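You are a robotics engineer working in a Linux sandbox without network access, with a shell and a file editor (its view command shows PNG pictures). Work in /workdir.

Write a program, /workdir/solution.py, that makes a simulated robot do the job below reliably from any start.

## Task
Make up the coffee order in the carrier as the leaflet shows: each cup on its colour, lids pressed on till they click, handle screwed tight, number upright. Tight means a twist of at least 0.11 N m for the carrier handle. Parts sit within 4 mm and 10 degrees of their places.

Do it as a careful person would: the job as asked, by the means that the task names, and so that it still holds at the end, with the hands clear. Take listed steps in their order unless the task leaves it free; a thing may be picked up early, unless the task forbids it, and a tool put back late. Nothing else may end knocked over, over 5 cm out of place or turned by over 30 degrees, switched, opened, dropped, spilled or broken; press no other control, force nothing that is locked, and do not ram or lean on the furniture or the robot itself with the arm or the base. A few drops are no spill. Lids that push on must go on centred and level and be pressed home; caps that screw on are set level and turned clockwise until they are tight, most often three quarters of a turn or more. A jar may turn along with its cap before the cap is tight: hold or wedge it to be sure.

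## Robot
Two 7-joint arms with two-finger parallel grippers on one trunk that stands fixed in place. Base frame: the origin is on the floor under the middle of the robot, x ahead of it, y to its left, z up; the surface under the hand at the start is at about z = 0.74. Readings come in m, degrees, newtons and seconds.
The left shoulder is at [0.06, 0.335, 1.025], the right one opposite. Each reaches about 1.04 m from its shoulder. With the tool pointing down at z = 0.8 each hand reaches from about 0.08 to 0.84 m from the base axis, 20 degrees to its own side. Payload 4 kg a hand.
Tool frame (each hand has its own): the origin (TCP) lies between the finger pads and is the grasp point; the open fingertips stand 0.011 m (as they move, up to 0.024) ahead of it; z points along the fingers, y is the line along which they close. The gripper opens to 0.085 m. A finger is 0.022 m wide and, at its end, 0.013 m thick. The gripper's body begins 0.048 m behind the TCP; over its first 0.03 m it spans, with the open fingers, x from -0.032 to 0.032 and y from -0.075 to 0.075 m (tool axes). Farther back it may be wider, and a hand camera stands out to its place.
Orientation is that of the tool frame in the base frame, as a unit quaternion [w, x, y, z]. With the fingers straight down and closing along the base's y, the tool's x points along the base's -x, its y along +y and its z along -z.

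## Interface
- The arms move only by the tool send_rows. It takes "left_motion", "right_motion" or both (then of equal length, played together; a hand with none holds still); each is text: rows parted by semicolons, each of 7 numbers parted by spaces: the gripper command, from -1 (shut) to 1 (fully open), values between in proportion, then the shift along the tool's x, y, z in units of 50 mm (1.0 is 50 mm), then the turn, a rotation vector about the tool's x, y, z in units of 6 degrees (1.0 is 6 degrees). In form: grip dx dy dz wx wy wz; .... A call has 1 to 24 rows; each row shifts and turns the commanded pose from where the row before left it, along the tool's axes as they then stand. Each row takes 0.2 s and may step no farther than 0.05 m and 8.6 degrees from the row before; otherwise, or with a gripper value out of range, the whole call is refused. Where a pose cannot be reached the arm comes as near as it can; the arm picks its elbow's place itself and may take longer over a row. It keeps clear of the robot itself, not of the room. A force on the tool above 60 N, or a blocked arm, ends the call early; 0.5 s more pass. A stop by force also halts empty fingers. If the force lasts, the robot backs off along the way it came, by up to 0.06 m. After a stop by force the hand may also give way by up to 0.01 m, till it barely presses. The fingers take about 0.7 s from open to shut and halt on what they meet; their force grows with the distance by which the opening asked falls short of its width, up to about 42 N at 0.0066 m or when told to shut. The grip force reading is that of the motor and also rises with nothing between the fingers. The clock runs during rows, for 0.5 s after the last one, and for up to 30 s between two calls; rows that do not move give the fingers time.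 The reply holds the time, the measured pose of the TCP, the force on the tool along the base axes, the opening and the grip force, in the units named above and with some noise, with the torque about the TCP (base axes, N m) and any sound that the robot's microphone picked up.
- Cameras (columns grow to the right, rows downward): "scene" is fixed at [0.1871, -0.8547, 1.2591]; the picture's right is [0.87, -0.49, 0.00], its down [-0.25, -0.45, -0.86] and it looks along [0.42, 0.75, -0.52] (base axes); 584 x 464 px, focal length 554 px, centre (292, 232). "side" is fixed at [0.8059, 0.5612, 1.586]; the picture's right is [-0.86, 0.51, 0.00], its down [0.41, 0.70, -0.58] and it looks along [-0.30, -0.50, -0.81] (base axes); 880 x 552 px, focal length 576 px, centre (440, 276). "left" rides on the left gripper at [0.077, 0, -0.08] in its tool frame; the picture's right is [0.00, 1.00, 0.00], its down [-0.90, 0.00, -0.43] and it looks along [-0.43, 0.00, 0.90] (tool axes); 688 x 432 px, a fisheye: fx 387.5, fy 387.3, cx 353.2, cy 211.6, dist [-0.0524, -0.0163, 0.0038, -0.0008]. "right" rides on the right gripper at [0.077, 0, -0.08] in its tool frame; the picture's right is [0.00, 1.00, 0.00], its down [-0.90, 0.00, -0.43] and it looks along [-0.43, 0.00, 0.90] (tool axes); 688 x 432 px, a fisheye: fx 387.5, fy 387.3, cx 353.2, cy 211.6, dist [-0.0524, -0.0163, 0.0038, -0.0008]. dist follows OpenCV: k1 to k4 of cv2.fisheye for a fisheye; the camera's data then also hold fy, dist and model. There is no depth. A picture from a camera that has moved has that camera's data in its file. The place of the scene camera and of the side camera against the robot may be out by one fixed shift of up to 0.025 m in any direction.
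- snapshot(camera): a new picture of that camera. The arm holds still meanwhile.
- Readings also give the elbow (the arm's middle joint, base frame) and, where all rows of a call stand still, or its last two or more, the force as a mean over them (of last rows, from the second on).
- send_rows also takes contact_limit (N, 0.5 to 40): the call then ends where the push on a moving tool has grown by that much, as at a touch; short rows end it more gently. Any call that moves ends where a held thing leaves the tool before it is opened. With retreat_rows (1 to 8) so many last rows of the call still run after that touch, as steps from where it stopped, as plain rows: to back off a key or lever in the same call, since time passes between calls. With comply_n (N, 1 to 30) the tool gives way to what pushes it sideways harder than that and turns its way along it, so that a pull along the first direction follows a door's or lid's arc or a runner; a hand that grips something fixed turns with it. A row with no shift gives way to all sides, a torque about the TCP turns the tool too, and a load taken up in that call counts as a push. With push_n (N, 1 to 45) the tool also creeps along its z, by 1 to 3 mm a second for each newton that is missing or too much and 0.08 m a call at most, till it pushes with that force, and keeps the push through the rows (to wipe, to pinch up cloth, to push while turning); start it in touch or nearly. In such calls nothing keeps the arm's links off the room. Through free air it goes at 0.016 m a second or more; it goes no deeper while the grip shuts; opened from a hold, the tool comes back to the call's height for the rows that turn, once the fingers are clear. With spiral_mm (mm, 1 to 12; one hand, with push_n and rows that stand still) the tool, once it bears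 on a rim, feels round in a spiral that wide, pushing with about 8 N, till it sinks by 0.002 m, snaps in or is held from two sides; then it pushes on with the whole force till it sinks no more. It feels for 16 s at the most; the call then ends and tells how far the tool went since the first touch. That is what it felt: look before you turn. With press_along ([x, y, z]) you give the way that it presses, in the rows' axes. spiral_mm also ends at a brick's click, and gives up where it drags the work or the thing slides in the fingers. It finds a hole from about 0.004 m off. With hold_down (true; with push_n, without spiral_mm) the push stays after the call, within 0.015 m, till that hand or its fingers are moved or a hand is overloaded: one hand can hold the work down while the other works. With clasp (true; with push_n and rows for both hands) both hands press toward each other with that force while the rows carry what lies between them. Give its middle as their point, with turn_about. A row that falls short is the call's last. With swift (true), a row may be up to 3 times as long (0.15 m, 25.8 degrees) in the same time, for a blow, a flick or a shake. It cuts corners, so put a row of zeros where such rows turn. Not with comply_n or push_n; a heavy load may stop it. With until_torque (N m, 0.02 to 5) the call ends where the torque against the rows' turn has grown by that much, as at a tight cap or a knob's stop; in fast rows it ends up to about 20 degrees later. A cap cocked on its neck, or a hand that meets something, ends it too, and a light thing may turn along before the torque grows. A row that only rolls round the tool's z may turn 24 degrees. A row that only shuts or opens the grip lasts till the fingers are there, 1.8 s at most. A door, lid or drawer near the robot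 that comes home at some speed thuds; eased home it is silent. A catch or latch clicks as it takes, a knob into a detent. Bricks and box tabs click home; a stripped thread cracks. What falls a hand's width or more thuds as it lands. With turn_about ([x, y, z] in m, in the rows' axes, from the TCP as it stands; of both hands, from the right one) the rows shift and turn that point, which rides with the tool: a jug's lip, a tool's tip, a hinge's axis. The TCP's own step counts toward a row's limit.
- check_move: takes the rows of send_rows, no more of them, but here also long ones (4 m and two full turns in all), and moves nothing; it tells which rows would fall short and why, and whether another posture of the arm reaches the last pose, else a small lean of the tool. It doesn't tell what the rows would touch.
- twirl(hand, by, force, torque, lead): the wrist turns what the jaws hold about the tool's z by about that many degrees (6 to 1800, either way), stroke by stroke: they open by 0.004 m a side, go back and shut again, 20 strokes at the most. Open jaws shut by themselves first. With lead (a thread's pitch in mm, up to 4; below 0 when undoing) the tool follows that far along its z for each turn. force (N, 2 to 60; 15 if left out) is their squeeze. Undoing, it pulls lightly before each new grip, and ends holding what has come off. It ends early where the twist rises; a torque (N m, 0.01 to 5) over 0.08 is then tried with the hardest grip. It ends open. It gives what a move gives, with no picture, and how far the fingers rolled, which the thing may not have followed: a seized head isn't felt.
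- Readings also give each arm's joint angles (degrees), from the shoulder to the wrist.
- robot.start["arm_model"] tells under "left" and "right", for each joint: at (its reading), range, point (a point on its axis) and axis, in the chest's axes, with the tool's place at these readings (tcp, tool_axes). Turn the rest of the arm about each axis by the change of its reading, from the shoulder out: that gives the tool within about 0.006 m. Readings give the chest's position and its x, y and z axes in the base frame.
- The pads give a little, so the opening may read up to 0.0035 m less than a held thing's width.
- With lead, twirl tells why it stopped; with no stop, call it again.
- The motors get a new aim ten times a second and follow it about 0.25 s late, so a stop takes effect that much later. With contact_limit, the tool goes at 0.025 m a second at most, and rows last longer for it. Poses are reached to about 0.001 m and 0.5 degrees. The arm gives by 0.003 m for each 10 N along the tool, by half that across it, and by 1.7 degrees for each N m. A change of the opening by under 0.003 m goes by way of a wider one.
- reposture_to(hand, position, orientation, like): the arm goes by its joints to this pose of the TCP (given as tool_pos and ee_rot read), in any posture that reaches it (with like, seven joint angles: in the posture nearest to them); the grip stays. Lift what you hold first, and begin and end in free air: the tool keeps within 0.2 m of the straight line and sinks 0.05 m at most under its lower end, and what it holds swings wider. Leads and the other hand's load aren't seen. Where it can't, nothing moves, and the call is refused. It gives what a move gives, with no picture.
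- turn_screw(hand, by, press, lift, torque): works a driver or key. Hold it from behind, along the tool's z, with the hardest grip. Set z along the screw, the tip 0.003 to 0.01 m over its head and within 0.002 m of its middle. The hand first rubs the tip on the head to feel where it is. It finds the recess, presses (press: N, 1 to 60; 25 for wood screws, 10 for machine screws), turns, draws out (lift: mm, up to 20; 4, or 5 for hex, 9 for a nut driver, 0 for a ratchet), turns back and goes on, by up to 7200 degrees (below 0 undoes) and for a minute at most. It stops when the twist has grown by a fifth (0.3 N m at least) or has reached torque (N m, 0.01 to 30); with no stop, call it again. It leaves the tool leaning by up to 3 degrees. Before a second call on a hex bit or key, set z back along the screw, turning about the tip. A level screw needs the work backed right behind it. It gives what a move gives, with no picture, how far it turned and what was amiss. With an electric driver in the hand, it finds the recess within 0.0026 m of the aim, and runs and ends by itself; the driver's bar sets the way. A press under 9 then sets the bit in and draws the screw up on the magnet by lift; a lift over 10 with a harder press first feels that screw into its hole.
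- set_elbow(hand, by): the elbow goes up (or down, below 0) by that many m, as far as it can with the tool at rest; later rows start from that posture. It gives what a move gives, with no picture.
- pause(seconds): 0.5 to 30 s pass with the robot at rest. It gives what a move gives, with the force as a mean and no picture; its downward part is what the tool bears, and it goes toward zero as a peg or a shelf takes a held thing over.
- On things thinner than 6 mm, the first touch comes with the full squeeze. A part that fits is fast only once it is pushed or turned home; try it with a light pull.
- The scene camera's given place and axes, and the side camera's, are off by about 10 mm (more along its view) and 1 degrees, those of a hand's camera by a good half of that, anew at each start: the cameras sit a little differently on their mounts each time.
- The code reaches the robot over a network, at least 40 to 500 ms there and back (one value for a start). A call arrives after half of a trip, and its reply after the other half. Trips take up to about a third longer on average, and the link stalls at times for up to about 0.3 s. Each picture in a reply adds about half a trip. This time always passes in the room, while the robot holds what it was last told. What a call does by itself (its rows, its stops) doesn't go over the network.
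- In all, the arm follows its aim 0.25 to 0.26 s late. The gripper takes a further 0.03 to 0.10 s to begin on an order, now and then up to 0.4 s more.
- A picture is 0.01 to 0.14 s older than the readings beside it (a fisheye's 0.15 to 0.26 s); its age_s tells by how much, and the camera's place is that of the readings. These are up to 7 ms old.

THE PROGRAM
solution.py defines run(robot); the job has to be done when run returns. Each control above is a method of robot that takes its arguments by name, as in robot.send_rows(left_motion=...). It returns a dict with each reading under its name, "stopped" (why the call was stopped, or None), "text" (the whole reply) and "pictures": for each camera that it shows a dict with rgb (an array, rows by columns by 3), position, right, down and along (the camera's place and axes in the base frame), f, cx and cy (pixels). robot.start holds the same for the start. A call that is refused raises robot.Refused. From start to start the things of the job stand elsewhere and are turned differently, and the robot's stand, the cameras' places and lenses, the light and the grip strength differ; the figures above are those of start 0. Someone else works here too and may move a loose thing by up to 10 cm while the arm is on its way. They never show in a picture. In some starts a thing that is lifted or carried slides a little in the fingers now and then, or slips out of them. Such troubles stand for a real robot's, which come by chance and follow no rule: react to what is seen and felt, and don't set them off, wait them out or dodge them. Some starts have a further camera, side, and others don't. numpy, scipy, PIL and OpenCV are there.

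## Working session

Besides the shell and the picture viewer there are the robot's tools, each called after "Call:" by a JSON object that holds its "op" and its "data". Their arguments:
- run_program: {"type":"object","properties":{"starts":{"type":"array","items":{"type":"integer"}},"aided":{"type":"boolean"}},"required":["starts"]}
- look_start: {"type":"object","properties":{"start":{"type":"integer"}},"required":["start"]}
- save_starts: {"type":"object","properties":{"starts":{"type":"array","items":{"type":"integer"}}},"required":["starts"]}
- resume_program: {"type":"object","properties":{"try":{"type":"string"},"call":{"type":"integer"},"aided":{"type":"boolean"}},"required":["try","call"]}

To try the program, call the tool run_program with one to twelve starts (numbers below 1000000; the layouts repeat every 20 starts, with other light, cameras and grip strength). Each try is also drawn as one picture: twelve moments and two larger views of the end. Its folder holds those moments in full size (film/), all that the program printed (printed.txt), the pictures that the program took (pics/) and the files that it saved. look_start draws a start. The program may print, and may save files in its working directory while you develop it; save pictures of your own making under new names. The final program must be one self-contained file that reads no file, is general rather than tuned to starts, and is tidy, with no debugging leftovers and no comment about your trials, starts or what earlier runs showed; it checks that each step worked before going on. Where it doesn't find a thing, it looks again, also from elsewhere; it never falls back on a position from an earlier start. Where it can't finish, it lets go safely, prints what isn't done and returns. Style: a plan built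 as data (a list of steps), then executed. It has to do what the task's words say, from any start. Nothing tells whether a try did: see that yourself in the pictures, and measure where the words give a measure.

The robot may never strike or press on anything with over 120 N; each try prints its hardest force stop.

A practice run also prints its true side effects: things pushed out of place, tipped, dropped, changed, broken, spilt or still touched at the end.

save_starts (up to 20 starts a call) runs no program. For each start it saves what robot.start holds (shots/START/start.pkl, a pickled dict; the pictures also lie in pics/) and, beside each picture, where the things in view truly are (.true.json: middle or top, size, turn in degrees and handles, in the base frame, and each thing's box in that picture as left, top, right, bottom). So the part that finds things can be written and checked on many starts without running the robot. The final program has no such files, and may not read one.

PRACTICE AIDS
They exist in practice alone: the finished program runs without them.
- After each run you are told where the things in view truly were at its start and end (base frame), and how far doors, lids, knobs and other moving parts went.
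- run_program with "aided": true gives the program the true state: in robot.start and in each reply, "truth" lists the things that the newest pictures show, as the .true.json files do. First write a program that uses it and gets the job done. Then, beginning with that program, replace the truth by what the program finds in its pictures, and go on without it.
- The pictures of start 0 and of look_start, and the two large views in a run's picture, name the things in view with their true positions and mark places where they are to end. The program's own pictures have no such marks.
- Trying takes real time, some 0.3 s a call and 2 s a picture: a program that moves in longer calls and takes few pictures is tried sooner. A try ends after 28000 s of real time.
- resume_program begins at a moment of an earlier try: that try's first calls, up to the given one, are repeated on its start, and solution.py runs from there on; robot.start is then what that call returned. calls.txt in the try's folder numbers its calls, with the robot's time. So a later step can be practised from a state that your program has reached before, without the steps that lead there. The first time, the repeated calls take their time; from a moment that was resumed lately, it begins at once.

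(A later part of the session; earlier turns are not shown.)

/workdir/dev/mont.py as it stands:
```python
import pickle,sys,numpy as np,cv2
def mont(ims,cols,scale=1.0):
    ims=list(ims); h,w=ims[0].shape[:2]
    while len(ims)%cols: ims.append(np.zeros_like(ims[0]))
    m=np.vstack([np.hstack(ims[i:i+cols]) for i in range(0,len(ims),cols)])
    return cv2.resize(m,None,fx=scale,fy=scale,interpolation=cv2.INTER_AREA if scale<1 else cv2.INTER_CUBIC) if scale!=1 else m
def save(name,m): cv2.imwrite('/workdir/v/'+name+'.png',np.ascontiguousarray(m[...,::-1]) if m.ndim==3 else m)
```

```bash
cd /workdir; cat src/d_arm.py src/e_grip.py
```

```text
# ---------------------------------------------------------------- the arms

UPPER_ARM, FOREARM, WRIST_TO_TCP = 0.4208, 0.3145, 0.3095
ROW_SHIFT, ROW_TURN = 0.05, 6.0
HOVER = 0.17            # a hand this far over the table passes everything but the leaflet
SLIDE = 0.014           # room for a carried thing to slide down in the fingers


def between(start, goal, stride, swing):
    """Poses on the straight way to the goal, no more than the stride and the swing apart."""
    turn = turn_between(start, goal)
    count = int(np.ceil(max(gap(start, goal) / stride, np.linalg.norm(turn) / swing, 1)))
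    return [shifted(start @ frame(turn=turn * share), (goal[:3, 3] - start[:3, 3]) * share)
            for share in np.arange(1, count + 1) / count]


def viewpoints(target, distances, headings, pitches):
    """Tool poses whose camera looks straight at the target from these distances."""
    poses, angle = tool_pose((0, 0, 0), headings, pitches), np.radians(CAMERA_PITCH)
    sights = CAMERA_PLACE + distances[:, None] * (-np.sin(angle), 0, np.cos(angle))
    return shifted(poses, target - (poses[:, :3, :3] @ sights[..., None])[..., 0])


class Link:
    """The robot and its newest readings."""

    def __init__(self, robot):
        self.robot = robot
        self.readings = dict(robot.start)

    def call(self, control, **arguments):
        try:
            reply = getattr(self.robot, control)(**arguments)
        except self.robot.Refused as refusal:
            raise Trouble(f"the robot refused a call: {refusal}")
        self.readings.update(reply)
        return reply


class Arm:
    def __init__(self, link, side):
        self.link, self.side = link, side
        model = link.robot.start["arm_model"][side]
        self.shoulder = np.array(link.readings["chest position"]) + model["point"][1]
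        self.roll_sign = -np.sign(np.dot(model["axis"][6], model["tool_axes"][2]))
        self.outward = 1 if side == "left" else -1
        self.opening = FULL_OPENING
        self.mount = np.eye(4)  # the camera's true pose in its stated one
        self.calibrated = False
        self.load = None        # the thing in the fingers
        self.hold = None        # its pose in the tool frame

    def reading(self, name):
        return self.link.readings[f"{self.side}_{name}"]

    @property
    def width(self):
        return self.reading("gripper_width")

    @property
    def holding(self):
        return self.width > self.opening + 0.0015

    @property
    def pose(self):
        w, x, y, z = self.reading("ee_rot")
        return frame(self.reading("tool_pos"), Rotation.from_quat([x, y, z, w]).as_rotvec(degrees=True))

    @property
    def roll(self):
        return self.roll_sign * self.reading("joint angles")[6]

    def azimuth(self, poses):
        away = poses[..., :2, 3] - self.shoulder[:2]
        return np.degrees(np.arctan2(away[..., 1], away[..., 0]))

    def posture(self, poses):
        """For each tool pose, the degrees that the joints have to spare and the wrist's roll."""
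        ahead, across = poses[:, None, :3, 2], poses[:, None, :3, 1]
        span = poses[:, None, :3, 3] - WRIST_TO_TCP * ahead - self.shoulder
        length = np.linalg.norm(span, axis=-1, keepdims=True)
        bend = (length[..., 0] ** 2 - UPPER_ARM ** 2 - FOREARM ** 2) / (2 * UPPER_ARM * FOREARM)
        elbow_angle = np.degrees(np.arccos(bend.clip(-1, 1))) - 500 * (bend - 1).clip(0)
        along = unit(span)
        sideways = unit(np.cross(along, [0, 0, 1.0]))
        swivel = np.arange(-40, 41, 10)
        out = (np.cos(np.radians(swivel))[:, None] * np.cross(sideways, along)
               + np.sin(np.radians(swivel))[:, None] * sideways)
        foot = ((length ** 2 + UPPER_ARM ** 2 - FOREARM ** 2) / (2 * length)).clip(0, UPPER_ARM)
        forearm = unit(span - foot * along - np.sqrt(UPPER_ARM ** 2 - foot ** 2) * out)
        wrist_angle = np.degrees(np.arccos((forearm * ahead).sum(-1).clip(-1, 1)))
        hinge = unit(np.cross(forearm, ahead))
        roll = np.degrees(np.arctan2((np.cross(hinge, across) * ahead).sum(-1), -(hinge * across).sum(-1)))
        wrist_twist = np.degrees(np.arccos((hinge * np.cross(out, along)).sum(-1).clip(-1, 1)))
        spare = np.minimum.reduce(np.broadcast_arrays(
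            elbow_angle - 12, 140 - elbow_angle, wrist_angle - 12, 113 - wrist_angle,
            170 - np.abs(roll), 110 - wrist_twist)) - 0.25 * np.abs(swivel)
        best = np.arange(len(poses)), spare.argmax(1)
        return spare[best], roll[best]

    def winding(self, pose, roll):
        """The pose's heading, counted through so that the wrist need not pass its stop."""
        nearby = self.azimuth(pose) + roll
        return float(nearby + wrap(heading_of(pose) - nearby))

    def sweep(self, start, goal, first, last):
        """Close poses on the straight line between two poses whose windings are given."""
        count = int(np.ceil(max(gap(start, goal) / 0.015, abs(last - first) / 6,
                                abs(pitch_of(goal) - pitch_of(start)) / 6, 1))) + 1
        return tool_pose(np.linspace(start[:3, 3], goal[:3, 3], count), np.linspace(first, last, count),
                         np.linspace(pitch_of(start), pitch_of(goal), count))

    def routes(self, goal, relief, floor=0.0):
        """Ways to the goal that are clear and in reach, lowest first: up, across and down."""
        start = self.pose
        first = self.winding(start, self.roll)
        last = self.winding(goal, self.posture(goal[None])[1][0])
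        body = np.vstack(hand_pieces(self.opening, 0.02))
        sag = np.zeros(len(body))
        if self.load:
            load = apply(self.hold, np.vstack(SHAPES[self.load.kind]))
            body, sag = np.vstack([body, load]), np.append(sag, np.full(len(load), SLIDE))
        middle = (start[:3, 3] + goal[:3, 3]) / 2
        inward = unit((self.shoulder - middle) * (1, 1, 0))
        lowest = max(min(start[2, 3], goal[2, 3]), floor)
        for z in np.arange(lowest, max(lowest, relief.table_z + 0.36) + 0.01, 0.015):
            a, b = at_height(start, max(z, start[2, 3])), at_height(goal, max(z, goal[2, 3]))
            for detour in (None, 0.0, 0.1, 0.2, -0.1):
                if detour is None:
                    legs = [self.sweep(a, b, first, last)]
                else:
                    via = at_height(tool_pose(middle + detour * inward, (first + last) / 2), z)
                    legs = [self.sweep(a, via, first, (first + last) / 2), self.sweep(via, b, (first + last) / 2, last)]
                across = np.vstack(legs)
                off_end = np.minimum(*(np.linalg.norm(across[:, :2, 3] - end[:2, 3], axis=1)
                                       + np.abs(wrap(heading_of(across) - heading_of(end))) / 600 for end in (a, b)))
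                points = apply(across, body)
                top = np.where(off_end[:, None] < 0.02, relief.under(points, 0.002), relief.under(points, 0.018) + 0.012)
                if (points[..., 2] - sag > np.maximum(top, relief.table_z + 0.012)).all() \
                        and (self.posture(across[off_end > 0.02])[0] > -3).all():
                    yield [self.sweep(start, a, first, first)] + legs + [self.sweep(b, goal, last, last)]

    def row(self, shift=(0, 0, 0), turn=(0, 0, 0)):
        numbers = [2 * self.opening / FULL_OPENING - 1, *np.divide(shift, ROW_SHIFT), *np.divide(turn, ROW_TURN)]
        return " ".join(f"{number:.5f}" for number in numbers)

    def rows(self, poses):
        """The rows that take the tool from where it is through these poses."""
        chain = [self.pose]
        for pose in poses:
            chain += between(chain[-1], pose, 0.049, 8.4)
        return [self.row((inverse(a) @ b)[:3, 3], turn_between(a, b)) for a, b in zip(chain, chain[1:])]

    def send(self, rows, **options):
        """Play the rows; the reply is that of the last call, or of the one that was stopped."""
        for i in range(0, len(rows), 24):
            reply = self.link.call("send_rows", **{f"{self.side}_motion": "; ".join(rows[i:i + 24])}, **options)
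            if reply["stopped"]:
                break
        return reply

    def steps(self, legs, stride, ease):
        """The legs cut into row-sized steps, with short steps at both ends of each if eased."""
        poses = []
        for leg in legs:
            first = heading_of(leg[0])
            last = first + wrap(np.diff(heading_of(leg))).sum()
            size = max(gap(leg[0], leg[-1]) / stride, np.hypot(last - first, pitch_of(leg[-1]) - pitch_of(leg[0])) / 7.8)
            if size < 0.02:
                continue
            weights = np.ones(int(np.ceil(size)))
            if ease:
                weights = np.r_[0.4, np.ones(int(np.ceil(max(size - 0.8, 0)))), 0.4]
            share = np.cumsum(weights) / weights.sum()
            poses += list(tool_pose(leg[0, :3, 3] + share[:, None] * (leg[-1, :3, 3] - leg[0, :3, 3]),
                                    first + share * (last - first),
                                    pitch_of(leg[0]) + share * (pitch_of(leg[-1]) - pitch_of(leg[0]))))
        return poses

    def can_follow(self, poses, last):
        every = int(np.ceil(len(poses) / 22))
        chain = [self.pose, *poses[every - 1:-1:every], poses[-1], last]
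        rows = "; ".join(self.row((inverse(a) @ b)[:3, 3], turn_between(a, b)) for a, b in zip(chain, chain[1:]))
        return "short" not in self.link.call("check_move", **{f"{self.side}_motion": rows})["text"]

    def travel(self, goal, relief, floor=0.0, depth=0.0):
        """Go over and round whatever is in the way to a goal from which the tool can sink by the depth; whether it went."""
        for legs in islice(self.routes(goal, relief, floor), 8):
            poses = self.steps(legs, 0.036 if self.load else 0.046, bool(self.load)) or [goal]
            if self.can_follow(poses, shifted(goal, (0, 0, -depth))):
                stopped = self.send(self.rows(poses) + [self.row()] * 2)["stopped"]
                if stopped or gap(self.pose, goal) > 0.01 or np.linalg.norm(turn_between(self.pose, goal)) > 4:
                    raise Trouble(f"the {self.side} hand did not arrive: {stopped}")
                return True
        return False

    def untangle(self, goal):
        """Rise to the goal's height and go there by the joints, into a posture like the first one."""
        self.straight(at_height(self.pose, max(self.pose[2, 3], goal[2, 3])))
        x, y, z, w = Rotation.from_matrix(goal[:3, :3]).as_quat().tolist()
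        self.link.call("reposture_to", hand=self.side, position=goal[:3, 3].tolist(), orientation=[w, x, y, z],
                       like=[*self.link.robot.start[f"{self.side}_joint angles"][:6], 0.0])

    def straight(self, goal, stride=0.03, rest=0, **options):
        """A short straight move; gives the reply."""
        return self.send(self.rows(between(self.pose, goal, stride, 6)) + [self.row()] * rest, **options)

    def settle(self, goal, tolerance=0.0006):
        """Correct the small errors that a move leaves."""
        for _ in range(3):
            if np.linalg.norm(self.pose[:2, 3] - goal[:2, 3]) < tolerance and gap(self.pose, goal) < 2 * tolerance:
                return
            self.straight(goal)
        if gap(self.pose, goal) > 0.003:
            raise Trouble(f"the {self.side} hand falls short")

    def set_opening(self, opening):
        self.opening = float(np.clip(opening, 0, FULL_OPENING))
        return self.send([self.row()])


# ---------------------------------------------------------------- choosing a grip

class Grip(NamedTuple):
    width: float        # of the thing between the pads
    opening: float      # of the fingers round it
    squeeze: float      # by how much less than the width they are asked to open
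    pinch: float        # height over the thing's foot at which the pads meet it
    overlap: float      # how far the fingertips may reach past that


GRIPS = {
    "handle": Grip(0.038, 0.058, 0.008, 0.107, 0.014),
    "milk": Grip(0.036, 0.048, 0.004, 0.0255, 0.011),
    "cup": Grip(0.060, 0.076, 0.004, 0.061, 0.023),
    "lid": Grip(0.052, 0.072, 0.006, 0.013, 0.0062),
    "biscuit": Grip(0.028, 0.042, 0.004, 0.048, 0.014),
    "tag": Grip(0.050, 0.063, 0.004, 0.048, 0.014),
}
SHAFT_GRIPS = [Grip(0.013, 0.048, 0.008, pinch, 0.016) for pinch in (0.075, 0.06, 0.048)]
PITCHES = (0, -8, 8, -14, 14, -20, 20, -27, 27, -35, 35)
RIGHTING_PITCHES = (-35, 35, -45, 45, -55, 55, -65, 65)
HEADINGS = np.arange(0, 360, 10.0)


class Transfer(NamedTuple):
    """How one hand takes a thing from where it is to its seat."""
    score: float
    arm: Arm
    grip: Grip
    take: np.ndarray    # the tool's pose as it grips
    spin: np.ndarray    # the thing's pose in its seat


def grasp(grip, pitch):
    """The tool's pose in the axes of the thing that it grips."""
    pose = tool_pose((0, 0, grip.pinch), 90, pitch)
    past = (grip.overlap - 0.011 * abs(np.sin(np.radians(pitch)))) / np.cos(np.radians(pitch))
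    return shifted(pose, pose[:3, 2] * (np.clip(past, 0.002, 0.009 if abs(pitch) > 35 else 1) - tip_depth(grip.width)))


def merit(arm, poses, room, table_z):
    """How good each pose is to work in and to come down to, -inf where it will not do; and the wrist's roll."""
    spare, roll = arm.posture(poses)
    spare = np.minimum(spare, arm.posture(at_height(poses, table_z + HOVER))[0])
    wound = np.abs(wrap(heading_of(poses) - arm.azimuth(poses)))
    value = 2.2 * np.log(np.maximum(room, 1e-4) / 0.026) + np.minimum(spare, 18) / 6 - np.maximum(wound - 130, 0) / 15
    return np.where((room > 0) & (spare > 0), value, -np.inf), roll


def transfers(arms, thing, seat, relief):
    """The ways to take the thing to the seat's pose, best first."""
    tilt, found = tilt_of(thing.pose), []
    put_yaws = take_yaws = HEADINGS if thing.kind in ROUND else np.array([0.0, 180.0])
    if thing.kind in ROUND and tilt > 4:
        take_yaws = np.degrees(np.arctan2(thing.pose[2, 1], thing.pose[2, 0])) + np.array([-90.0, 90.0])
    take_spins, put_spins = (np.array([upright(0, 0, 0, yaw) for yaw in yaws]) for yaws in (take_yaws, put_yaws))
    for grip in [GRIPS[thing.kind]] + (SHAFT_GRIPS if thing.kind == "handle" and tilt > 30 else []):
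        for pitch in RIGHTING_PITCHES if tilt > 45 else PITCHES:
            takes, puts = thing.pose @ take_spins @ grasp(grip, pitch), seat @ put_spins @ grasp(grip, pitch)
            usable = (np.abs(takes[:, 2, 1]) < 0.25) & (np.abs(pitch_of(takes)) < 60)
            takes = levelled(takes)
            if tilt > 45:
                corner = takes[:, 2, 3] + tip_depth(grip.width) * takes[:, 2, 2] - 0.011 * np.abs(takes[:, 2, 0])
                takes[:, :3, 3] += takes[:, :3, 2] * (np.maximum(relief.table_z + 0.0012 - corner, 0) / takes[:, 2, 2])[:, None]
            take_room, put_room = np.where(usable, relief.room(takes, grip.opening), -1), relief.room(puts, grip.opening)
            for arm in arms:
                take_merit, take_roll = merit(arm, takes, take_room, relief.table_z)
                put_merit, put_roll = merit(arm, puts, put_room, relief.table_z)
                score = (take_merit[:, None] + put_merit - (np.abs(pitch_of(takes))[:, None] + abs(pitch)) / 18
                         - np.abs(take_roll[:, None] - put_roll) / 150 - np.abs(take_roll - arm.roll)[:, None] / 250
                         + 3 * arm.outward * thing.pose[1, 3])
                if thing.kind not in ROUND and tilt < 45:
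                    score -= 8 * (1 - np.eye(2))    # the side that faced the customer is to face outward
                i, j = np.unravel_index(score.argmax(), score.shape)
                if np.isfinite(score[i, j]):
                    found.append(Transfer(float(score[i, j]), arm, grip, takes[i], put_spins[j] @ inverse(take_spins[i])))
    return sorted(found, key=lambda transfer: -transfer.score)


def winding_grip(arms, handle, relief, roll):
    """The best upright grip on the handle's knob with a wrist that is wound back by about this roll."""
    grip, found = GRIPS["handle"], []
    for arm in arms:
        less = np.arange(0, 91, 10)
        takes = tool_pose(apply(handle.pose, grasp(grip, 0)[:3, 3]), arm.azimuth(handle.pose) + roll - less)
        score = merit(arm, takes, relief.room(takes, grip.opening), relief.table_z)[0] - less / 10 - 4 * gap(arm.pose, handle.pose)
        found.append(Transfer(float(score.max()), arm, grip, takes[score.argmax()], np.eye(4)))
    best = max(found, key=lambda transfer: transfer.score)
    if not np.isfinite(best.score):
        raise Trouble("no hand can grip the handle from above")
    return best


def pinched(hold, grip):
    """A thing's pose in the tool frame once the closing fingers have centred and squared it."""
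    axis = unit(hold[:3, 2] * (1, 0, 1))
    squared = frame(turn=np.degrees(np.cross(hold[:3, 2], axis))) @ hold
    squared[:3, 3] = apply(hold, (0, 0, grip.pinch)) * (1, 0, 1) - grip.pinch * axis
    return squared
```

```bash
cd /workdir; cat src/f_scene.py
```

```text
# ---------------------------------------------------------------- knowing where things are

PARTS = {"lid": 4, "milk": 2, "handle": 1, "cup": 4}    # those that lie loose on the table, in the order of the search
TILTS = {"handle": (0, 85, 70), "milk": (0, 80), "biscuit": (90,), "tag": (90,)}    # the ways in which they may rest
TABLE_AREA = ((0.18, 1.0), (-0.68, 0.68))
SLIDES = (0, 0.003, 0.007, 0.012, 0.017)    # how far a thing may have slid in the fingers
ENOUGH = 0.42           # the support at which a fit is believed


def resting(kind, tilt, z):
    """A thing of this kind that rests with this tilt on the plane at height z."""
    thing = Thing(kind, frame(turn=(tilt, 0, 0)))
    thing.pose[2, 3] = z - np.vstack(thing.pieces())[:, 2].min()
    return thing


def around(*poses, reach=0.15):
    places = np.array([pose[:2, 3] for pose in poses])
    return np.transpose([places.min(0) - reach, places.max(0) + reach])


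def best_views(views, thing, count=4):
    """The views that show the thing largest and nearest to their middles."""
    def worth(view):
        way = thing.middle - view.eye
        shown = sample(view.clear, view.pixels(np.vstack(thing.pieces()))).mean()
        return shown * (unit(way) @ view.pose[:3, 2]) ** 2 / np.linalg.norm(way)
    return sorted(views, key=worth)[-count:]


class Scene:
    """The things on the table, as far as they are known."""

    def __init__(self):
        self.things, self.table_z = [], TABLE_Z

    def all(self, kind):
        return [thing for thing in self.things if thing.kind == kind]

    @property
    def carrier(self):
        return self.all("carrier")[0]

    def group(self, base):
        return [base] + [thing for thing in self.things if thing.base is base]

    def relief(self, *without):
        return Relief([thing for thing in self.things if thing not in without], self.table_z)

    def sightings(self, group, views, area, count, without=()):
        """Copies of the group at the places where the views bear it out, with their worth, best first."""
        base, found = group[0], []
        others = [thing for thing in self.things if thing not in group and thing not in without]
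        relief, lying = Relief(others, self.table_z), tilt_of(base.pose) > 20
        if base.kind == "leaflet":
            yaws = np.arange(-150, -29, 3.0)
        elif base.kind in ROUND and not lying:
            yaws = [0.0]
        else:
            yaws = np.arange(0, 360, 4.0 if base.kind in ("carrier", "caddy") else 12.0)
        turn = (5, 5, 6) if lying else (0, 0, 2 * (len(yaws) > 1))
        freedom = (0.005, 0.005, 0.003 * lying, *turn)
        for likeness, motion in islice(candidates(group, views, area, yaws), 200):
            copies = [replace(thing, pose=motion @ thing.pose) for thing in group]
            spots = np.array([copies[0].pose[:3, 3], copies[0].middle])
            if (relief.under(spots) > spots[:, 2] + (0.008 if lying else 0.003)).any() \
                    or any(np.linalg.norm(copies[0].middle - seen[0].middle) < 0.03 for _, _, seen in found):
                continue
            result = fit(copies, best_views(views, copies[0]), others, freedom, tries=2)
            result.move(copies)
            found.append((likeness * result.support, result.support, copies))
            if len(found) >= count + 3:
                break
        enough = ENOUGH if all(view.arm.calibrated for view in views) else ENOUGH / 2
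        return sorted(((worth, copies) for worth, support, copies in found if support > enough), key=lambda item: -item[0])

    def search(self, kind, views, area, count=1, without=()):
        """New things of this kind in whatever way they rest, best first."""
        found = []
        for tilt in TILTS.get(kind, (0,)):
            if sum(worth > 0.3 for worth, _ in found) < count:
                found += self.sightings([resting(kind, tilt, self.table_z)], views, area, count, without)
        return [copies[0] for worth, copies in sorted(found, key=lambda item: -item[0]) if worth > 0.1][:count]

    def take_stock(self, views):
        """Add whatever is still missing; whether everything is known now."""
        if not self.all("caddy"):
            caddy = resting("caddy", 0, self.table_z)
            contents = [Thing(kind, caddy.pose @ upright(x, 0, CADDY_FLOOR)) for kind, x in CADDY_SLOTS]
            for _, (caddy, *contents) in self.sightings([caddy] + contents, views, TABLE_AREA, 1)[:1]:
                self.things += [caddy] + [replace(thing, base=caddy) for thing in contents]
        for kind, count in PARTS.items():
            if len(self.all(kind)) < count:
                self.things += self.search(kind, views, TABLE_AREA, count - len(self.all(kind)))
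        cups = self.all("cup")
        if len(cups) < 4 or not self.all("caddy") or any(len(self.all(kind)) < count for kind, count in PARTS.items()):
            return False
        votes = np.array([colour_votes(cup, views) for cup in cups], float)
        shares = votes / (votes.sum(1, keepdims=True) + 10)
        order = max(permutations(range(4)), key=lambda order: shares[range(4), order].sum())
        for cup, colour in zip(cups, order):
            cup.colour = list(COLOURS)[colour]
        return np.sort(shares[range(4), order])[1] > 0.5

    def track(self, thing, views):
        """Correct the thing's pose; whether the views show it about where it was thought to be."""
        group, axes = self.group(thing), frame(thing.middle)
        if thing.kind in ("carrier", "caddy"):
            freedom = (0.003, 0.003, 0, 0, 0, 1)
        elif tilt_of(thing.pose) > 20:
            freedom = (0.003, 0.003, 0.002, 3, 3, 3)
        elif thing.kind in ROUND:
            freedom = (0.003, 0.003, 0, 0, 0, 0)
        else:
            freedom, axes = (0.0012, 0.0008, 0, 3.5, 1, 1.5), thing.pose
        result = fit(group, views, self.things, freedom, axes)
        if result.support > ENOUGH:
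            result.move(group)
        return result.support > ENOUGH

    def track_held(self, thing, view, tool, grip):
        """Correct the pose of an upright thing in the fingers.

        One view hardly tells a slide from a shift along the pads, so only a small change counts as a shift.
        """
        across, axis = tool[:3, 1], thing.pose[:3, 2]
        axes = frame(apply(thing.pose, (0, 0, grip.pinch)))
        axes[:3, :3] = np.transpose([unit(np.cross(across, axis)), unit(np.cross(axis, np.cross(across, axis))), axis])
        others, found = [other for other in self.things if other is not thing], []
        for slide in SLIDES:
            slid = replace(thing, pose=shifted(thing.pose, -slide * axis))
            along_pads, downward = (0, 0.002) if slide else (0.001, 0)
            result = fit([slid], [view], others, (along_pads, 0.0004, downward, 0, 1.5, thing.kind not in ROUND), axes, tries=2)
            doubt = 0.08 if slide else 0.04 * (gap(result.motion @ axes, axes) / 0.001) ** 2
            found.append((result.support - doubt, result.motion @ slid.pose))
        worth, pose = max(found, key=lambda item: item[0])
        if worth > ENOUGH:
            thing.pose = pose

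    def find_again(self, thing, views, area):
        """Look for a thing that is not where it was; whether it was found."""
        if thing.kind in ("carrier", "caddy"):
            found = [copies for _, copies in self.sightings(self.group(thing), views, area, 1)]
        else:
            found = [[new] for new in self.search(thing.kind, views, area, without=[thing])]
        if found:
            for member, copy in zip(self.group(thing), found[0]):
                member.pose = copy.pose
            thing.base, thing.placed = None, False
        return bool(found)

    def strays(self, view, *poses):
        """The loose things near these poses that the view should show and does not."""
        near = [thing for thing in self.things if thing.kind in PARTS and thing.base is None
                and min(gap(thing.pose, at_height(pose, self.table_z)) for pose in poses) < 0.22]
        return [thing for thing in near if presence(thing, view, self.things) < 0.35 and not self.track(thing, [view])]
```

```bash
cd /workdir; cat src/g_job.py
```

```text
# ---------------------------------------------------------------- the job

ATTEMPTS = 8            # at each step of the plan
NEAR = 0.035            # the last look is taken from this far over a grip or a seat's rim
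HIGH = 0.31             # a hand this far over the table passes the leaflet too
PLAY = 0.004            # how far a part may sit off the middle of its seat
TIGHT = 0.16            # N m
PRESS = 10              # N, on the handle while it is turned
THREAD_LEAD = 0.002
STROKE_ROLL = 135       # a stroke on the handle rolls the wrist from this angle to its opposite
OVERVIEW = ((0.39, 0.13), (0.68, 0.13), (0.70, 0.42), (0.38, 0.42))     # looked at on each hand's own side
CALIBRATION = ((0.27, -125, 0), (0.26, -40, 25), (0.33, 45, 0), (0.27, 130, -15))    # distance, heading, pitch
NUDGES = np.array([(0, 0), (-1, 0), (1, 0), (0, 1), (0, -1), (-2, 0), (2, 0)]) * 0.0018


class Seat(NamedTuple):
    kind: str
    place: tuple        # of the part's foot, in the carrier's axes
    entry: float        # how far over that place the part first meets anything
    colour: str = ""    # of the cup


@dataclass
class Errand:
    """A part on its way to its seat."""
    thing: Thing
    seat: Seat
    transfer: Transfer
    origin: Thing = None    # the part as it stood when it was gripped


def up(pose, by):
    return shifted(pose, (0, 0, by))


def heard_click(reply):
    return any(sound in reply["text"] for sound in ("snap", "click"))


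class Job:
    def __init__(self, robot):
        self.link = Link(robot)
        self.arms = [Arm(self.link, side) for side in ("left", "right")]
        self.scene = Scene()
        self.views = []         # the latest ones from high up
        self.filled = {}        # for each seat, the part in it
        self.errand = None
        self.failures = []      # the errands that went wrong
        self.attempt = 0

    # ------------------------------------------------------------ moving and looking

    def go(self, arm, goal, floor, depth=0.0):
        relief = self.scene.relief(arm.load)
        if not arm.travel(goal, relief, floor, depth):
            if not arm.load:
                arm.untangle(self.parking(arm))
            if not arm.travel(goal, relief, floor, depth):
                raise Trouble(f"the {arm.side} hand has no clear way")

    def rise(self, arm):
        arm.straight(at_height(arm.pose, max(arm.pose[2, 3], self.scene.table_z + HOVER)), 0.04)

    def parking(self, arm):
        return tool_pose((0.42, 0.5 * arm.outward, self.scene.table_z + HIGH + 0.01), 25 * arm.outward)

    def park(self, arm):
        goal = self.parking(arm)
        if gap(arm.pose, goal) > 0.08:
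            self.go(arm, goal, goal[2, 3])

    def make_way_for(self, arm):
        self.park(self.arms[arm is self.arms[0]])

    def look(self, arm):
        return View(self.link.call("snapshot", camera=arm.side)["pictures"][arm.side], arm, self.arms)

    def look_at(self, arm, target, distance, heading, pitch, height=HOVER):
        """A list with a view of the target from about the wished place; empty if the hand can't get there."""
        self.make_way_for(arm)
        relief, floor = self.scene.relief(), self.scene.table_z + height
        changes = np.stack(np.meshgrid((0, 0.04, 0.08, 0.14), np.arange(-60, 61, 15), np.arange(-30, 31, 10)), -1).reshape(-1, 3)
        changes = changes[np.argsort(np.linalg.norm(changes / (0.04, 20, 10), axis=1))]
        poses = viewpoints(target, *(changes + (distance, heading, pitch)).T)
        poses = poses[(poses[:, 2, 3] >= floor) & (arm.posture(poses)[0] > 8)]
        for pose in poses[relief.room(up(poses, -0.03), arm.opening) >= Relief.MARGINS[-1]][:4]:
            if arm.travel(pose, relief, floor):
                return [self.look(arm)]
        return []

    def overview(self):
        """Views of the whole table; each further attempt takes them from other places."""
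        turn = (0, 40, -40)[self.attempt % 3]
        distance, height = (0.36, HOVER) if self.attempt and self.scene.all("leaflet") else (0.42, HIGH)
        views = []
        for arm in self.arms:
            arm.opening = FULL_OPENING
            for x, y in OVERVIEW:
                views += self.look_at(arm, (x, y * arm.outward, self.scene.table_z), distance, turn * arm.outward, 25, height)
        if not views:
            raise Trouble("no hand can look over the table")
        return views

    # ------------------------------------------------------------ finding things

    def find_carrier(self):
        """Find the carrier and the leaflet behind it, and calibrate both hand cameras on the carrier."""
        scene = self.scene = Scene()
        for arm in self.arms:
            arm.mount, arm.calibrated = np.eye(4), False
        self.views = self.overview()
        for kind in ("carrier", "leaflet"):
            scene.things += scene.search(kind, self.views, TABLE_AREA)
            if not scene.all(kind):
                raise Trouble(f"the {kind} is not to be seen")
        carrier, leaflet = scene.things
        heights = []
        for arm in self.arms[::-1]:
            views = [view for distance, turn, pitch in CALIBRATION for view in
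                     self.look_at(arm, carrier.middle, distance, arm.azimuth(carrier.pose) + turn + 10 * self.attempt, pitch)]
            result = calibrate(arm, views, carrier, [leaflet]) if len(views) > 2 else Fit(0.0, np.eye(4))
            if result.support < 0.65:
                raise Trouble(f"the {arm.side} camera could not be calibrated")
            result.move([carrier])
            arm.calibrated = True
            heights.append(carrier.pose[2, 3])
            self.views += views
        scene.table_z = carrier.pose[2, 3] = float(np.mean(heights))
        scene.find_again(leaflet, self.views, around(leaflet.pose, reach=0.06))

    def find_parts(self):
        if self.attempt:
            self.views = self.views[-8:] + self.overview()
        if not self.scene.take_stock(self.views):
            raise Trouble("not every part has been seen")
        self.views = []

    def locate(self, arm, thing, last, seat=None):
        """Find a thing: where it was, round there and the last pose, in its seat, or anywhere on the table."""
        scene, views = self.scene, []
        area = around(thing.pose, last)
        target = at_height(frame((*area.mean(1), 0)), scene.table_z)
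        for turn in (0, 70, -70):
            views += self.look_at(arm, target[:3, 3], 0.27 + gap(thing.pose, last) / 2, arm.azimuth(target) + turn, 10)
            if views and (scene.track(thing, views) or scene.find_again(thing, views, area)):
                return
            if views and seat:
                elsewhere = thing.pose, thing.base
                thing.pose, thing.base = self.pose_in(seat), scene.carrier
                if scene.track(thing, views):
                    return
                thing.pose, thing.base = elsewhere
        if not scene.find_again(thing, self.overview(), TABLE_AREA):
            raise Trouble(f"the {thing.name} is not to be seen")

    def check_on(self, thing, view):
        """Correct the thing's pose and notice what has been moved near it; whether the view bears the thing out."""
        scene = self.scene
        for stray in scene.strays(view, thing.pose):
            if stray is thing or scene.find_again(stray, [view], around(stray.pose)):
                raise Trouble(f"the {stray.name} has been moved")
        if thing.base:
            scene.track(thing.base, [view])
        return scene.track(thing, [view])

    # ------------------------------------------------------------ gripping and letting go

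    def seize(self, arm, thing, grip, take):
        """Come down on the thing in two stages, looking before each, and close the fingers on it."""
        scene, reach, hover = self.scene, inverse(thing.pose) @ take, self.scene.table_z + HOVER

        def aim():
            return at_height(levelled(thing.pose @ reach), take[2, 3])

        self.make_way_for(arm)
        arm.opening = grip.opening
        self.go(arm, at_height(take, hover), hover, hover - take[2, 3])
        self.check_on(thing, self.look(arm))
        arm.straight(up(aim(), NEAR), 0.04, rest=2)
        if not self.check_on(thing, self.look(arm)):
            raise Trouble(f"the {thing.name} is not under the hand")
        if scene.relief(thing).room(up(aim(), 0.001)[None], grip.opening)[0] < 0:
            raise Trouble(f"there is no room for the fingers round the {thing.name}")
        arm.settle(up(aim(), NEAR), 0.0012)
        if arm.straight(aim(), 0.02, contact_limit=6)["stopped"]:
            raise Trouble(f"the fingers touched something beside the {thing.name}")
        arm.settle(aim(), 0.001)
        arm.set_opening(grip.width - grip.squeeze)
        if not arm.holding or abs(arm.width - grip.width) > 0.0035:
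            raise Trouble(f"the fingers did not close on the {thing.name}")

    def release(self, arm, grip):
        arm.load = None
        arm.set_opening(grip.opening)
        arm.straight(up(arm.pose, NEAR), rest=2)

    def let_go(self):
        """End the errand with empty hands; a part that is still held is put back by touch."""
        arm, grip, origin = self.errand.transfer.arm, self.errand.transfer.grip, self.errand.origin
        if arm.load:
            if arm.holding:
                goal = levelled(origin.pose @ inverse(arm.hold))
                arm.travel(up(goal, 0.05), self.scene.relief(arm.load))
                arm.straight(at_height(arm.pose, goal[2, 3] - 0.006), 0.01, contact_limit=3)
            arm.load.pose, arm.load.base = origin.pose, origin.base
        self.release(arm, grip)
        self.rise(arm)

    def recover(self):
        """After trouble with a part: let go, and see afresh where the carrier and the part are."""
        if self.errand:
            arm, thing = self.errand.transfer.arm, self.errand.thing
            last = arm.pose
            self.let_go()
            for base in {self.scene.carrier, thing.base} - {None}:
                self.locate(arm, base, base.pose)
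            if not thing.placed:
                self.locate(arm, thing, last, self.errand.seat)
            self.failures.append(self.errand)
            self.errand = None

    # ------------------------------------------------------------ bringing parts to their seats

    def cup_under(self, seat):
        return [cup for cup in self.scene.all("cup") if seat.kind == "lid" and cup.colour == seat.colour]

    def pose_in(self, seat):
        pose = self.scene.carrier.pose @ upright(*seat.place)
        for cup in self.cup_under(seat):
            pose[:2, 3] = cup.pose[:2, 3]
        return pose

    def choose(self, seats):
        """The easiest errand of the best pairing of loose parts with these seats."""
        def worth(errand):
            if errand is None:
                return -100.0
            return errand.transfer.score - 2 * sum(
                failed.thing is errand.thing and np.linalg.norm(turn_between(failed.transfer.take, errand.transfer.take)) < 5
                for failed in self.failures)

        parts, best = [thing for thing in self.scene.all(seats[0].kind) if not thing.placed], {}
        for thing in parts:
            relief = self.scene.relief(thing)
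            for seat in seats:
                ways = transfers(self.arms, thing, self.pose_in(seat), relief) if thing.colour in ("", seat.colour) else []
                best[thing, seat] = max((Errand(thing, seat, way) for way in ways), key=worth, default=None)
        pairings = ([best[pair] for pair in zip(parts, order)] for order in permutations(seats))
        errand = max(max(pairings, key=lambda errands: sum(map(worth, errands))), key=worth)
        if errand is None:
            raise Trouble(f"no hand can bring a {seats[0].kind} to its place")
        return errand

    def regard_load(self, arm, grip, seat):
        """See how the part lies in the fingers and where its seat is."""
        if not arm.holding:
            raise Trouble(f"the {arm.load.name} has slipped out")
        view = self.look(arm)
        arm.load.pose = arm.pose @ arm.hold
        self.scene.track_held(arm.load, view, arm.pose, grip)
        arm.hold = inverse(arm.pose) @ arm.load.pose
        for support in [self.scene.carrier] + self.cup_under(seat):
            if not self.scene.track(support, [view]):
                raise Trouble(f"the {support.name} is not under the hand")

    def feel_way_in(self, arm, seat, goal):
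        """Lower the part by touch to the goal; whether it went in. A lid is pressed until it clicks."""
        reply = arm.straight(up(goal, seat.entry + 0.002), 0.01, contact_limit=3)
        if not reply["stopped"]:
            arm.settle(up(goal, seat.entry + 0.002))
            reply = arm.straight(up(goal, -0.012), 0.01 if seat.kind == "lid" else 0.004, contact_limit=3)
        inside = bool(reply["stopped"]) and arm.holding and arm.pose[2, 3] - goal[2, 3] < seat.entry / 2
        if seat.kind != "lid":
            return inside
        for force in (10, 20):
            if inside and not heard_click(reply):
                reply = arm.send([arm.row()] * 6, push_n=force)
        return heard_click(reply)

    def lower(self, errand):
        """Carry the part over its seat and put it in, trying again beside a rim that it meets."""
        seat, (_, arm, grip, _, spin) = errand.seat, errand.transfer

        def aim():
            return levelled(self.pose_in(seat) @ spin @ inverse(arm.hold))

        self.go(arm, up(aim(), seat.entry + NEAR), arm.pose[2, 3] + (NEAR if errand.origin.base else 0.015), seat.entry + NEAR)
        for nudge in NUDGES:
            self.regard_load(arm, grip, seat)
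            goal = shifted(aim(), tool_pose((0, 0, 0), heading_of(arm.pose))[:3, :2] @ nudge)
            if self.feel_way_in(arm, seat, goal):
                return
            arm.straight(up(goal, seat.entry + NEAR), rest=2)
        raise Trouble(f"the {errand.thing.name} does not go into its place")

    def fill(self, *seats):
        """Bring a part to each of the seats."""
        while empty := [seat for seat in seats if seat not in self.filled]:
            errand = self.errand = self.choose(empty)
            thing, seat, (_, arm, grip, take, spin) = errand.thing, errand.seat, errand.transfer
            self.seize(arm, thing, grip, take)
            errand.origin, thing.base = replace(thing), None
            arm.load, arm.hold = thing, pinched(inverse(arm.pose) @ thing.pose, grip)
            self.lower(errand)
            thing.pose, thing.base = self.pose_in(seat) @ spin, self.scene.carrier
            thing.pose[:2, 3] = (arm.pose @ arm.hold)[:2, 3]
            self.release(arm, grip)
            if not self.sits_in(thing, seat, [self.look(arm)]):
                raise Trouble(f"the {thing.name} did not stay in its place")
            self.rise(arm)
            self.filled[seat], thing.placed, self.errand = thing, True, None

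    def sits_in(self, thing, seat, views):
        self.scene.track(self.scene.carrier, views)
        return self.scene.track(thing, views) and tilt_of(thing.pose) < 8 \
            and np.linalg.norm((thing.pose - self.pose_in(seat))[:2, 3]) < PLAY

    # ------------------------------------------------------------ the handle

    def twist(self, arm):
        """The torque against clockwise turning, as a mean of several readings."""
        readings = [arm.reading("moment")[2]]
        while len(readings) < 4 and np.mean(readings) > 0.04:
            self.link.call("pause", seconds=0.5)
            readings.append(arm.reading("moment")[2])
        return float(np.mean(readings))

    def stroke(self, arm, handle):
        """Turn the gripped handle while pressing it down, which holds the carrier still; whether it is tight."""
        twist, small_steps = 0.0, 0
        for _ in range(30):
            rows, before = int((arm.roll + STROKE_ROLL) / 5), arm.roll
            if twist > TIGHT or rows < 1:
                break
            if arm.reading("contact_force")[2] < 0.6 * PRESS:
                arm.send([arm.row()] * 6, push_n=PRESS)
            if small_steps > 0 or twist > 0.05:
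                arm.send([arm.row(turn=(0, 0, 2.5))], push_n=PRESS)
                small_steps -= 1
            elif arm.send([arm.row(turn=(0, 0, 5))] * min(rows, 24), push_n=PRESS, until_torque=0.08)["stopped"]:
                small_steps = 4
            sunk = handle.pose[2, 3] - THREAD_LEAD * (before - arm.roll) / 360
            handle.pose[2, 3] = max(sunk, self.scene.carrier.pose[2, 3] + THREAD_END)
            twist = self.twist(arm)
        return twist > TIGHT

    def screw(self, seat):
        """Screw the handle down, stroke by stroke, until the twist shows it tight."""
        scene, handle, grip = self.scene, self.filled[seat], GRIPS["handle"]
        for _ in range(7):
            transfer = winding_grip(self.arms, handle, scene.relief(handle), STROKE_ROLL)
            self.errand = Errand(handle, seat, transfer)
            self.seize(transfer.arm, handle, grip, transfer.take)
            tight = self.stroke(transfer.arm, handle)
            self.release(transfer.arm, grip)
            view = self.look(transfer.arm)
            self.rise(transfer.arm)
            self.errand = None
            if tight:
                scene.track(scene.carrier, [view])
                fit([handle], [view], scene.things, (0.002, 0.002, 0.003, 0, 0, 0)).move([handle])
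                if handle.pose[2, 3] - scene.carrier.pose[2, 3] > (THREAD_START + THREAD_END) / 2:
                    raise Trouble("the handle binds before it is down")
                return
        raise Trouble("the handle does not get tight")

    # ------------------------------------------------------------ the end

    def inspect(self):
        """Look at the finished order from three sides."""
        carrier = self.scene.carrier
        arm = self.arms[int(carrier.pose[1, 3] < 0)]
        arm.opening = FULL_OPENING
        views = [view for turn in (-110, 0, 110) for view in
                 self.look_at(arm, carrier.middle, 0.3, arm.azimuth(carrier.pose) + turn + 25 * self.attempt, 10, HOVER + 0.02)]
        amiss = [thing.name for seat, thing in self.filled.items()
                 if seat.kind in COVERED and not (views and self.sits_in(thing, seat, views))]
        if amiss:
            raise Trouble(f"not seen in place: {', '.join(amiss)}")

    def carry_out(self, step):
        """Do a step of the plan, recovering from trouble; whether it got done."""
        for self.attempt in range(step.attempts):
            try:
                self.recover()
                step.action(self, *step.seats)
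                return True
            except Trouble as trouble:
                print(f"{step.title}: {trouble}")
        return False

    def withdraw(self):
        """Leave both hands empty and well clear."""
        try:
            if self.errand:
                self.let_go()
            for arm in self.arms:
                self.park(arm)
        except Trouble as trouble:
            print(f"withdraw: {trouble}")


class Step(NamedTuple):
    title: str
    action: object
    seats: list = ()
    attempts: int = ATTEMPTS


HANDLE_SEAT = Seat("handle", (0, 0, THREAD_START), 0.013)
COVERED = ("handle", "lid", "biscuit", "tag")

PLAN = [
    Step("find the carrier", Job.find_carrier, attempts=4),
    Step("find the parts", Job.find_parts, attempts=4),
    Step("set the handle on its thread", Job.fill, [HANDLE_SEAT]),
    Step("screw the handle tight", Job.screw, [HANDLE_SEAT], attempts=3),
    Step("put in the milk portions", Job.fill, [Seat("milk", (0, side * MILK_WELL_Y, FLOOR_Z), 0.014) for side in (1, -1)]),
    Step("put each cup on its colour", Job.fill,
         [Seat("cup", (*well, FLOOR_Z), 0.026, colour) for colour, well in WELLS.items()]),
    Step("press the lids on", Job.fill,
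         [Seat("lid", (*well, FLOOR_Z + LID_SEAT), 0.008, colour) for colour, well in WELLS.items()]),
    Step("put in the biscuits", Job.fill,
         [Seat("biscuit", (side * BISCUIT_SLOT_X, SLOT_Y, FLOOR_Z), 0.025) for side in (1, -1)]),
    Step("put in the number tag", Job.fill, [Seat("tag", (0, SLOT_Y, FLOOR_Z), 0.023)]),
    Step("check the finished order", Job.inspect, attempts=2),
]


def run(robot):
    job, remaining = Job(robot), list(PLAN)
    while remaining and job.carry_out(remaining[0]):
        remaining.pop(0)
    job.withdraw()
    print(f"Not done: {'; '.join(step.title for step in remaining)}." if remaining else "The order is made up.")
```

```bash
cd /workdir; cat dev/hook.py; cat dev/off2.py; cat dev/t_plan.py; cat dev/ed.py; ls dev runs shots | head -120
```

```text
# ---- development hook (logging only)
import pickle, builtins, time, traceback
_LOG = open('verbose.txt', 'w'); _SHOTS = []; _S = {}
def _v(*a):
    _LOG.write(' '.join(map(str, a)) + '\n'); _LOG.flush()
def print(*a):
    _v('!!', _S['job'].link.readings['clock'], *a); builtins.print(*a)
def _mm(v): return np.round(np.asarray(v) * 1000, 1)
_KINDS = {'cup carrier': 'carrier', 'carrier handle': 'handle', 'wooden caddy': 'caddy', 'order leaflet': 'leaflet', 'number tag': 'tag', 'wrapped biscuit': 'biscuit', 'milk portion': 'milk', 'espresso lid': 'lid'}
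def _err(thing):
    tr = [t for t in _S.get('truth', []) if _KINDS.get(t['name'], 'cup' if 'espresso cup' in t['name'] else '') == thing.kind]
    if not tr: return ''
    t = min(tr, key=lambda t: np.linalg.norm(t['centre'] - thing.middle))
    return f"err {_mm(thing.middle - t['centre'])} tilt {tilt_of(thing.pose):.1f}/{t['tilt']}" + ('' if thing.kind in ROUND else f" yaw {wrap(yaw_of(thing.pose) - t['yaw']):.1f}") + ('' if thing.colour in t['name'] else ' WRONG COLOUR')
def _wrap(cls, name, after=None, before=None):
    f = getattr(cls, name)
    def g(self, *a, **k):
        pre = before(self, *a, **k) if before else None
        r = f(self, *a, **k)
        if after: after(self, r, pre, *a, **k)
        return r
    setattr(cls, name, g)
def _call(self, r, pre, control, **k):
    if control == 'snapshot':
        _S['truth'] = r.get('truth', []); j = _S['job']; arm = [a for a in j.arms if a.side == k['camera']][0]
        _SHOTS.append(dict(n=len(_SHOTS), clock=self.readings['clock'], side=arm.side, pic=r['pictures'][arm.side], truth=r.get('truth'), tool=arm.pose, width=arm.width, mount=arm.mount, calibrated=arm.calibrated, table_z=j.scene.table_z,
            other=[(a.pose, a.width) for a in j.arms if a is not arm][0], hold=arm.hold if arm.load else None, errand=j.errand and j.scene.things.index(j.errand.thing),
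            things=[(t.kind, t.pose.copy(), t.colour, t.base and j.scene.things.index(t.base), t.placed) for t in j.scene.things]))
        _v('  look', len(_SHOTS) - 1, arm.side, self.readings['clock'], np.round(arm.pose[:3, 3], 3), f'h{heading_of(arm.pose):.0f} p{pitch_of(arm.pose):.0f}', np.int32(arm.reading('joint angles')))
    ex = [l[:90] for l in r['text'].split('\n') if not l.startswith(('left_', 'right_', 'chest', 'clock', 'taken', 'left joints', 'right joints', 'stops so far'))]
    if ex and not (control == 'check_move' and 'short' not in r['text']): _v('    >', control, self.readings['clock'], [e.split('the force on the tool changed')[0] for e in ex])
_wrap(Link, 'call', _call)
_fit = fit
def fit(*a, **k):
    r = _fit(*a, **k); _S.setdefault('sup', []).append(round(r.support, 2)); return r
def _pre(self, thing, *a, **k): _S['sup'] = []; return thing.middle
def _post(tag): return lambda self, r, pre, thing, *a, **k: _v('    ', tag, thing.name, r, _S['sup'], 'by', _mm(thing.middle - pre), _err(thing))
for _n in ('track', 'track_held', 'find_again'): _wrap(Scene, _n, _post(_n), _pre)
_cal = calibrate
def calibrate(arm, views, *a):
    r = _cal(arm, views, *a); _v('  calibrated', arm.side, len(views), round(r.support, 2), _mm(arm.mount[:3, 3]), np.round(turn_between(np.eye(4), arm.mount), 2)); return r
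_wrap(Scene, 'take_stock', lambda self, r, pre, *a: _v('  stock', r, round(self.table_z, 4), ' '.join(f'{t.name}{np.round(t.middle, 3)}' for t in self.things)))
_wrap(Job, 'choose', lambda self, r, pre, *a: _v(r.thing.name, '->', r.seat.colour, r.seat.place, r.transfer.arm.side, f'p{pitch_of(r.transfer.take):.0f} score {r.transfer.score:.1f}', self.link.readings['clock']))
_wrap(Job, 'seize', lambda self, r, pre, arm, *a: _v('    gripped', arm.width, arm.reading('grip_force')))
_wrap(Job, 'lower', lambda self, r, pre, e: _v('    lowered', _mm((e.transfer.arm.pose @ e.transfer.arm.hold - self.pose_in(e.seat))[:3, 3]), self.link.readings['clock']))
_wrap(Job, 'twist', lambda self, r, pre, arm: _v(f'    twist {r:.3f} roll {arm.roll:.0f}', arm.reading('contact_force'), np.round(arm.pose[:3, 3], 4)))
_wrap(Job, '__init__', lambda self, *a: _S.update(job=self))
_run = run
def run(robot):
    try: _run(robot)
    except Exception: _v(traceback.format_exc()); raise
    finally: pickle.dump(_SHOTS, open('log.pkl', 'wb'))
import pickle,glob,sys,time,json
sys.path.insert(0,'/workdir/dev')
from mont import *
exec(compile(open('/workdir/final.py').read(),'final.py','exec'))
exec(open('/workdir/dev/truthworld.py').read())
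np.set_printoptions(precision=3,suppress=True,linewidth=180)
class FA:
    def __init__(s,pose=None,width=None): s.mount=np.eye(4); s.calibrated=False; s.pose=pose; s.width=width
def load(run): return pickle.load(open(glob.glob(f'/workdir/runs/{run}/log.pkl')[0],'rb'))
def mkview(e,mount=None,L=None):
    a=FA(e['tool'],e['width']); a.mount=e['mount']; a.calibrated=e['calibrated']
    v=View(e['pic'],a,[a,FA(*e['other'])])
    if L is not None: a.mount=[x for x in L if x['side']==e['side']][-1]['mount']; a.calibrated=True
    return v
def scene_of(e):
    S=Scene(); S.table_z=e['table_z']; S.things=[Thing(k,p.copy(),c,None,pl) for k,p,c,b,pl in e['things']]
    for t,x in zip(S.things,e['things']): t.base=None if x[3] is None else S.things[x[3]]
    return S
def draw(view,group,others,half=70,zoom=3,col=(255,0,255)):
    I=np.eye(4); ed=edges_of(group,I,view,[o for o in others if o not in group]); tr=traced(ed,I,2.0) if len(ed.points) else None
    o=view.pixels(group[0].middle)-half; M=np.array([[zoom,0,-o[0]*zoom],[0,zoom,-o[1]*zoom]])
    im=cv2.warpAffine(np.uint8(view.rgb*(0.6+0.4*view.clear[...,None])),M,(int(round(2*half*zoom)),)*2,flags=cv2.INTER_CUBIC)
    for p in view.pixels(ed.points): cv2.circle(im,np.int32((p-o)*zoom*16).tolist(),20,col,-1,cv2.LINE_AA,4)
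    if tr:
        for p,m in zip(view.pixels(tr.points),misses([tr],I)):
            if abs(m)<1.2: cv2.circle(im,np.int32((p-o)*zoom*16).tolist(),20,(0,255,0),-1,cv2.LINE_AA,4)
    return im
PAL={0:(40,40,60),TABLE:(225,215,170),WHITE:(255,255,255),BLACK:(0,0,0),BROWN:(150,100,50),COFFEE:(80,40,20),ORANGE:(255,140,0),RED:(255,0,0),GREEN:(0,180,0),BLUE:(0,0,255),YELLOW:(255,255,0)}
def painted(v):
    im=np.zeros(v.rgb.shape,np.uint8)
    for k,c in PAL.items(): im[v.paints==k]=c
    return im
_fit=fit; SUP=[]
def fit(group,*a,**k):
    r=_fit(group,*a,**k); SUP.append(round(r.support,2)); return r
import re,pickle,glob,json,time,sys
exec(open('/workdir/final.py').read()+open('/workdir/dev/truthworld.py').read())
for st in (map(int,sys.argv[1:]) if sys.argv[1:] else range(20)):
    class R: start=pickle.load(open(f'/workdir/shots/{st}/start.pkl','rb'))
    J=Job(R); th={}
    for f in glob.glob(f'/workdir/shots/{st}/pics/*.true.json'):
        for t in json.load(open(f))['things']: th[(t['name'],tuple(t['centre']))]=t
    J.scene.things=[from_truth(t) for t in th.values()]
    out=[];t0=time.time()
    for step in PLAN:
        if step.action is Job.screw:
            w=winding_grip(J.arms,J.filled[HANDLE_SEAT],J.scene.relief(J.filled[HANDLE_SEAT]),STROKE_ROLL); out.append(f'screw{w.arm.side[0]}{w.arm.posture(w.take[None])[1][0]:.0f}')
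        if step.action is not Job.fill: continue
        while empty:=[s for s in step.seats if s not in J.filled]:
            try: e=J.choose(empty)
            except Exception as x: out.append(f'{empty[0].kind} NONE {x!r}'); break
            a=e.transfer; rel=J.scene.relief(e.thing); put=J.pose_in(e.seat)@a.spin@inverse(e.thing.pose)@a.take
            out.append(f"{e.thing.kind[0]}{a.arm.side[0].upper()}{pitch_of(a.take):.0f}:{rel.room(a.take[None],a.grip.opening)[0]*1000:.0f}/{rel.room(put[None],a.grip.opening)[0]*1000:.0f}")
            e.thing.pose=J.pose_in(e.seat)@a.spin; e.thing.placed=True; J.filled[e.seat]=e.thing
    print(st,' '.join(out),round(time.time()-t0,1))
def sub(p,a,b):
    p='/workdir/'+p; s=open(p).read(); assert s.count(a)==1,(p,a,s.count(a)); open(p,'w').write(s.replace(a,b))
def between(p,a,b,new):
    p='/workdir/'+p; s=open(p).read(); i=s.index(a); j=s.index(b,i) if b else len(s); open(p,'w').write(s[:i]+new+s[j:])
dev:
aided_job.py
cal0.npy
cal0.py
col.pkl
ed.py
geo.py
hook.py
keep.py
lib0.py
m1.py
m2.py
m3.py
mont.py
mounts.pkl
off.py
off2.py
t1.py
t2.py
t3.py
t4.py
t_cal.py
t_col.py
t_det.py
t_fit.py
t_held.py
t_leaf.py
t_plan.py
t_post.py
t_shape.py
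t_shape2.py
t_stock.py
truthworld.py

runs:
002_start0
003_start0
004_start0
005_start0
006_start0
007_start0
008_start0
008_start9
009_start101
009_start104
009_start110
009_start112
009_start115
009_start119
010_start0
011_start0
012_start0
012_start112
013_start112

shots:
0
1
10
11
12
13
14
15
16
17
18
19
2
3
4
5
6
7
8
9
```

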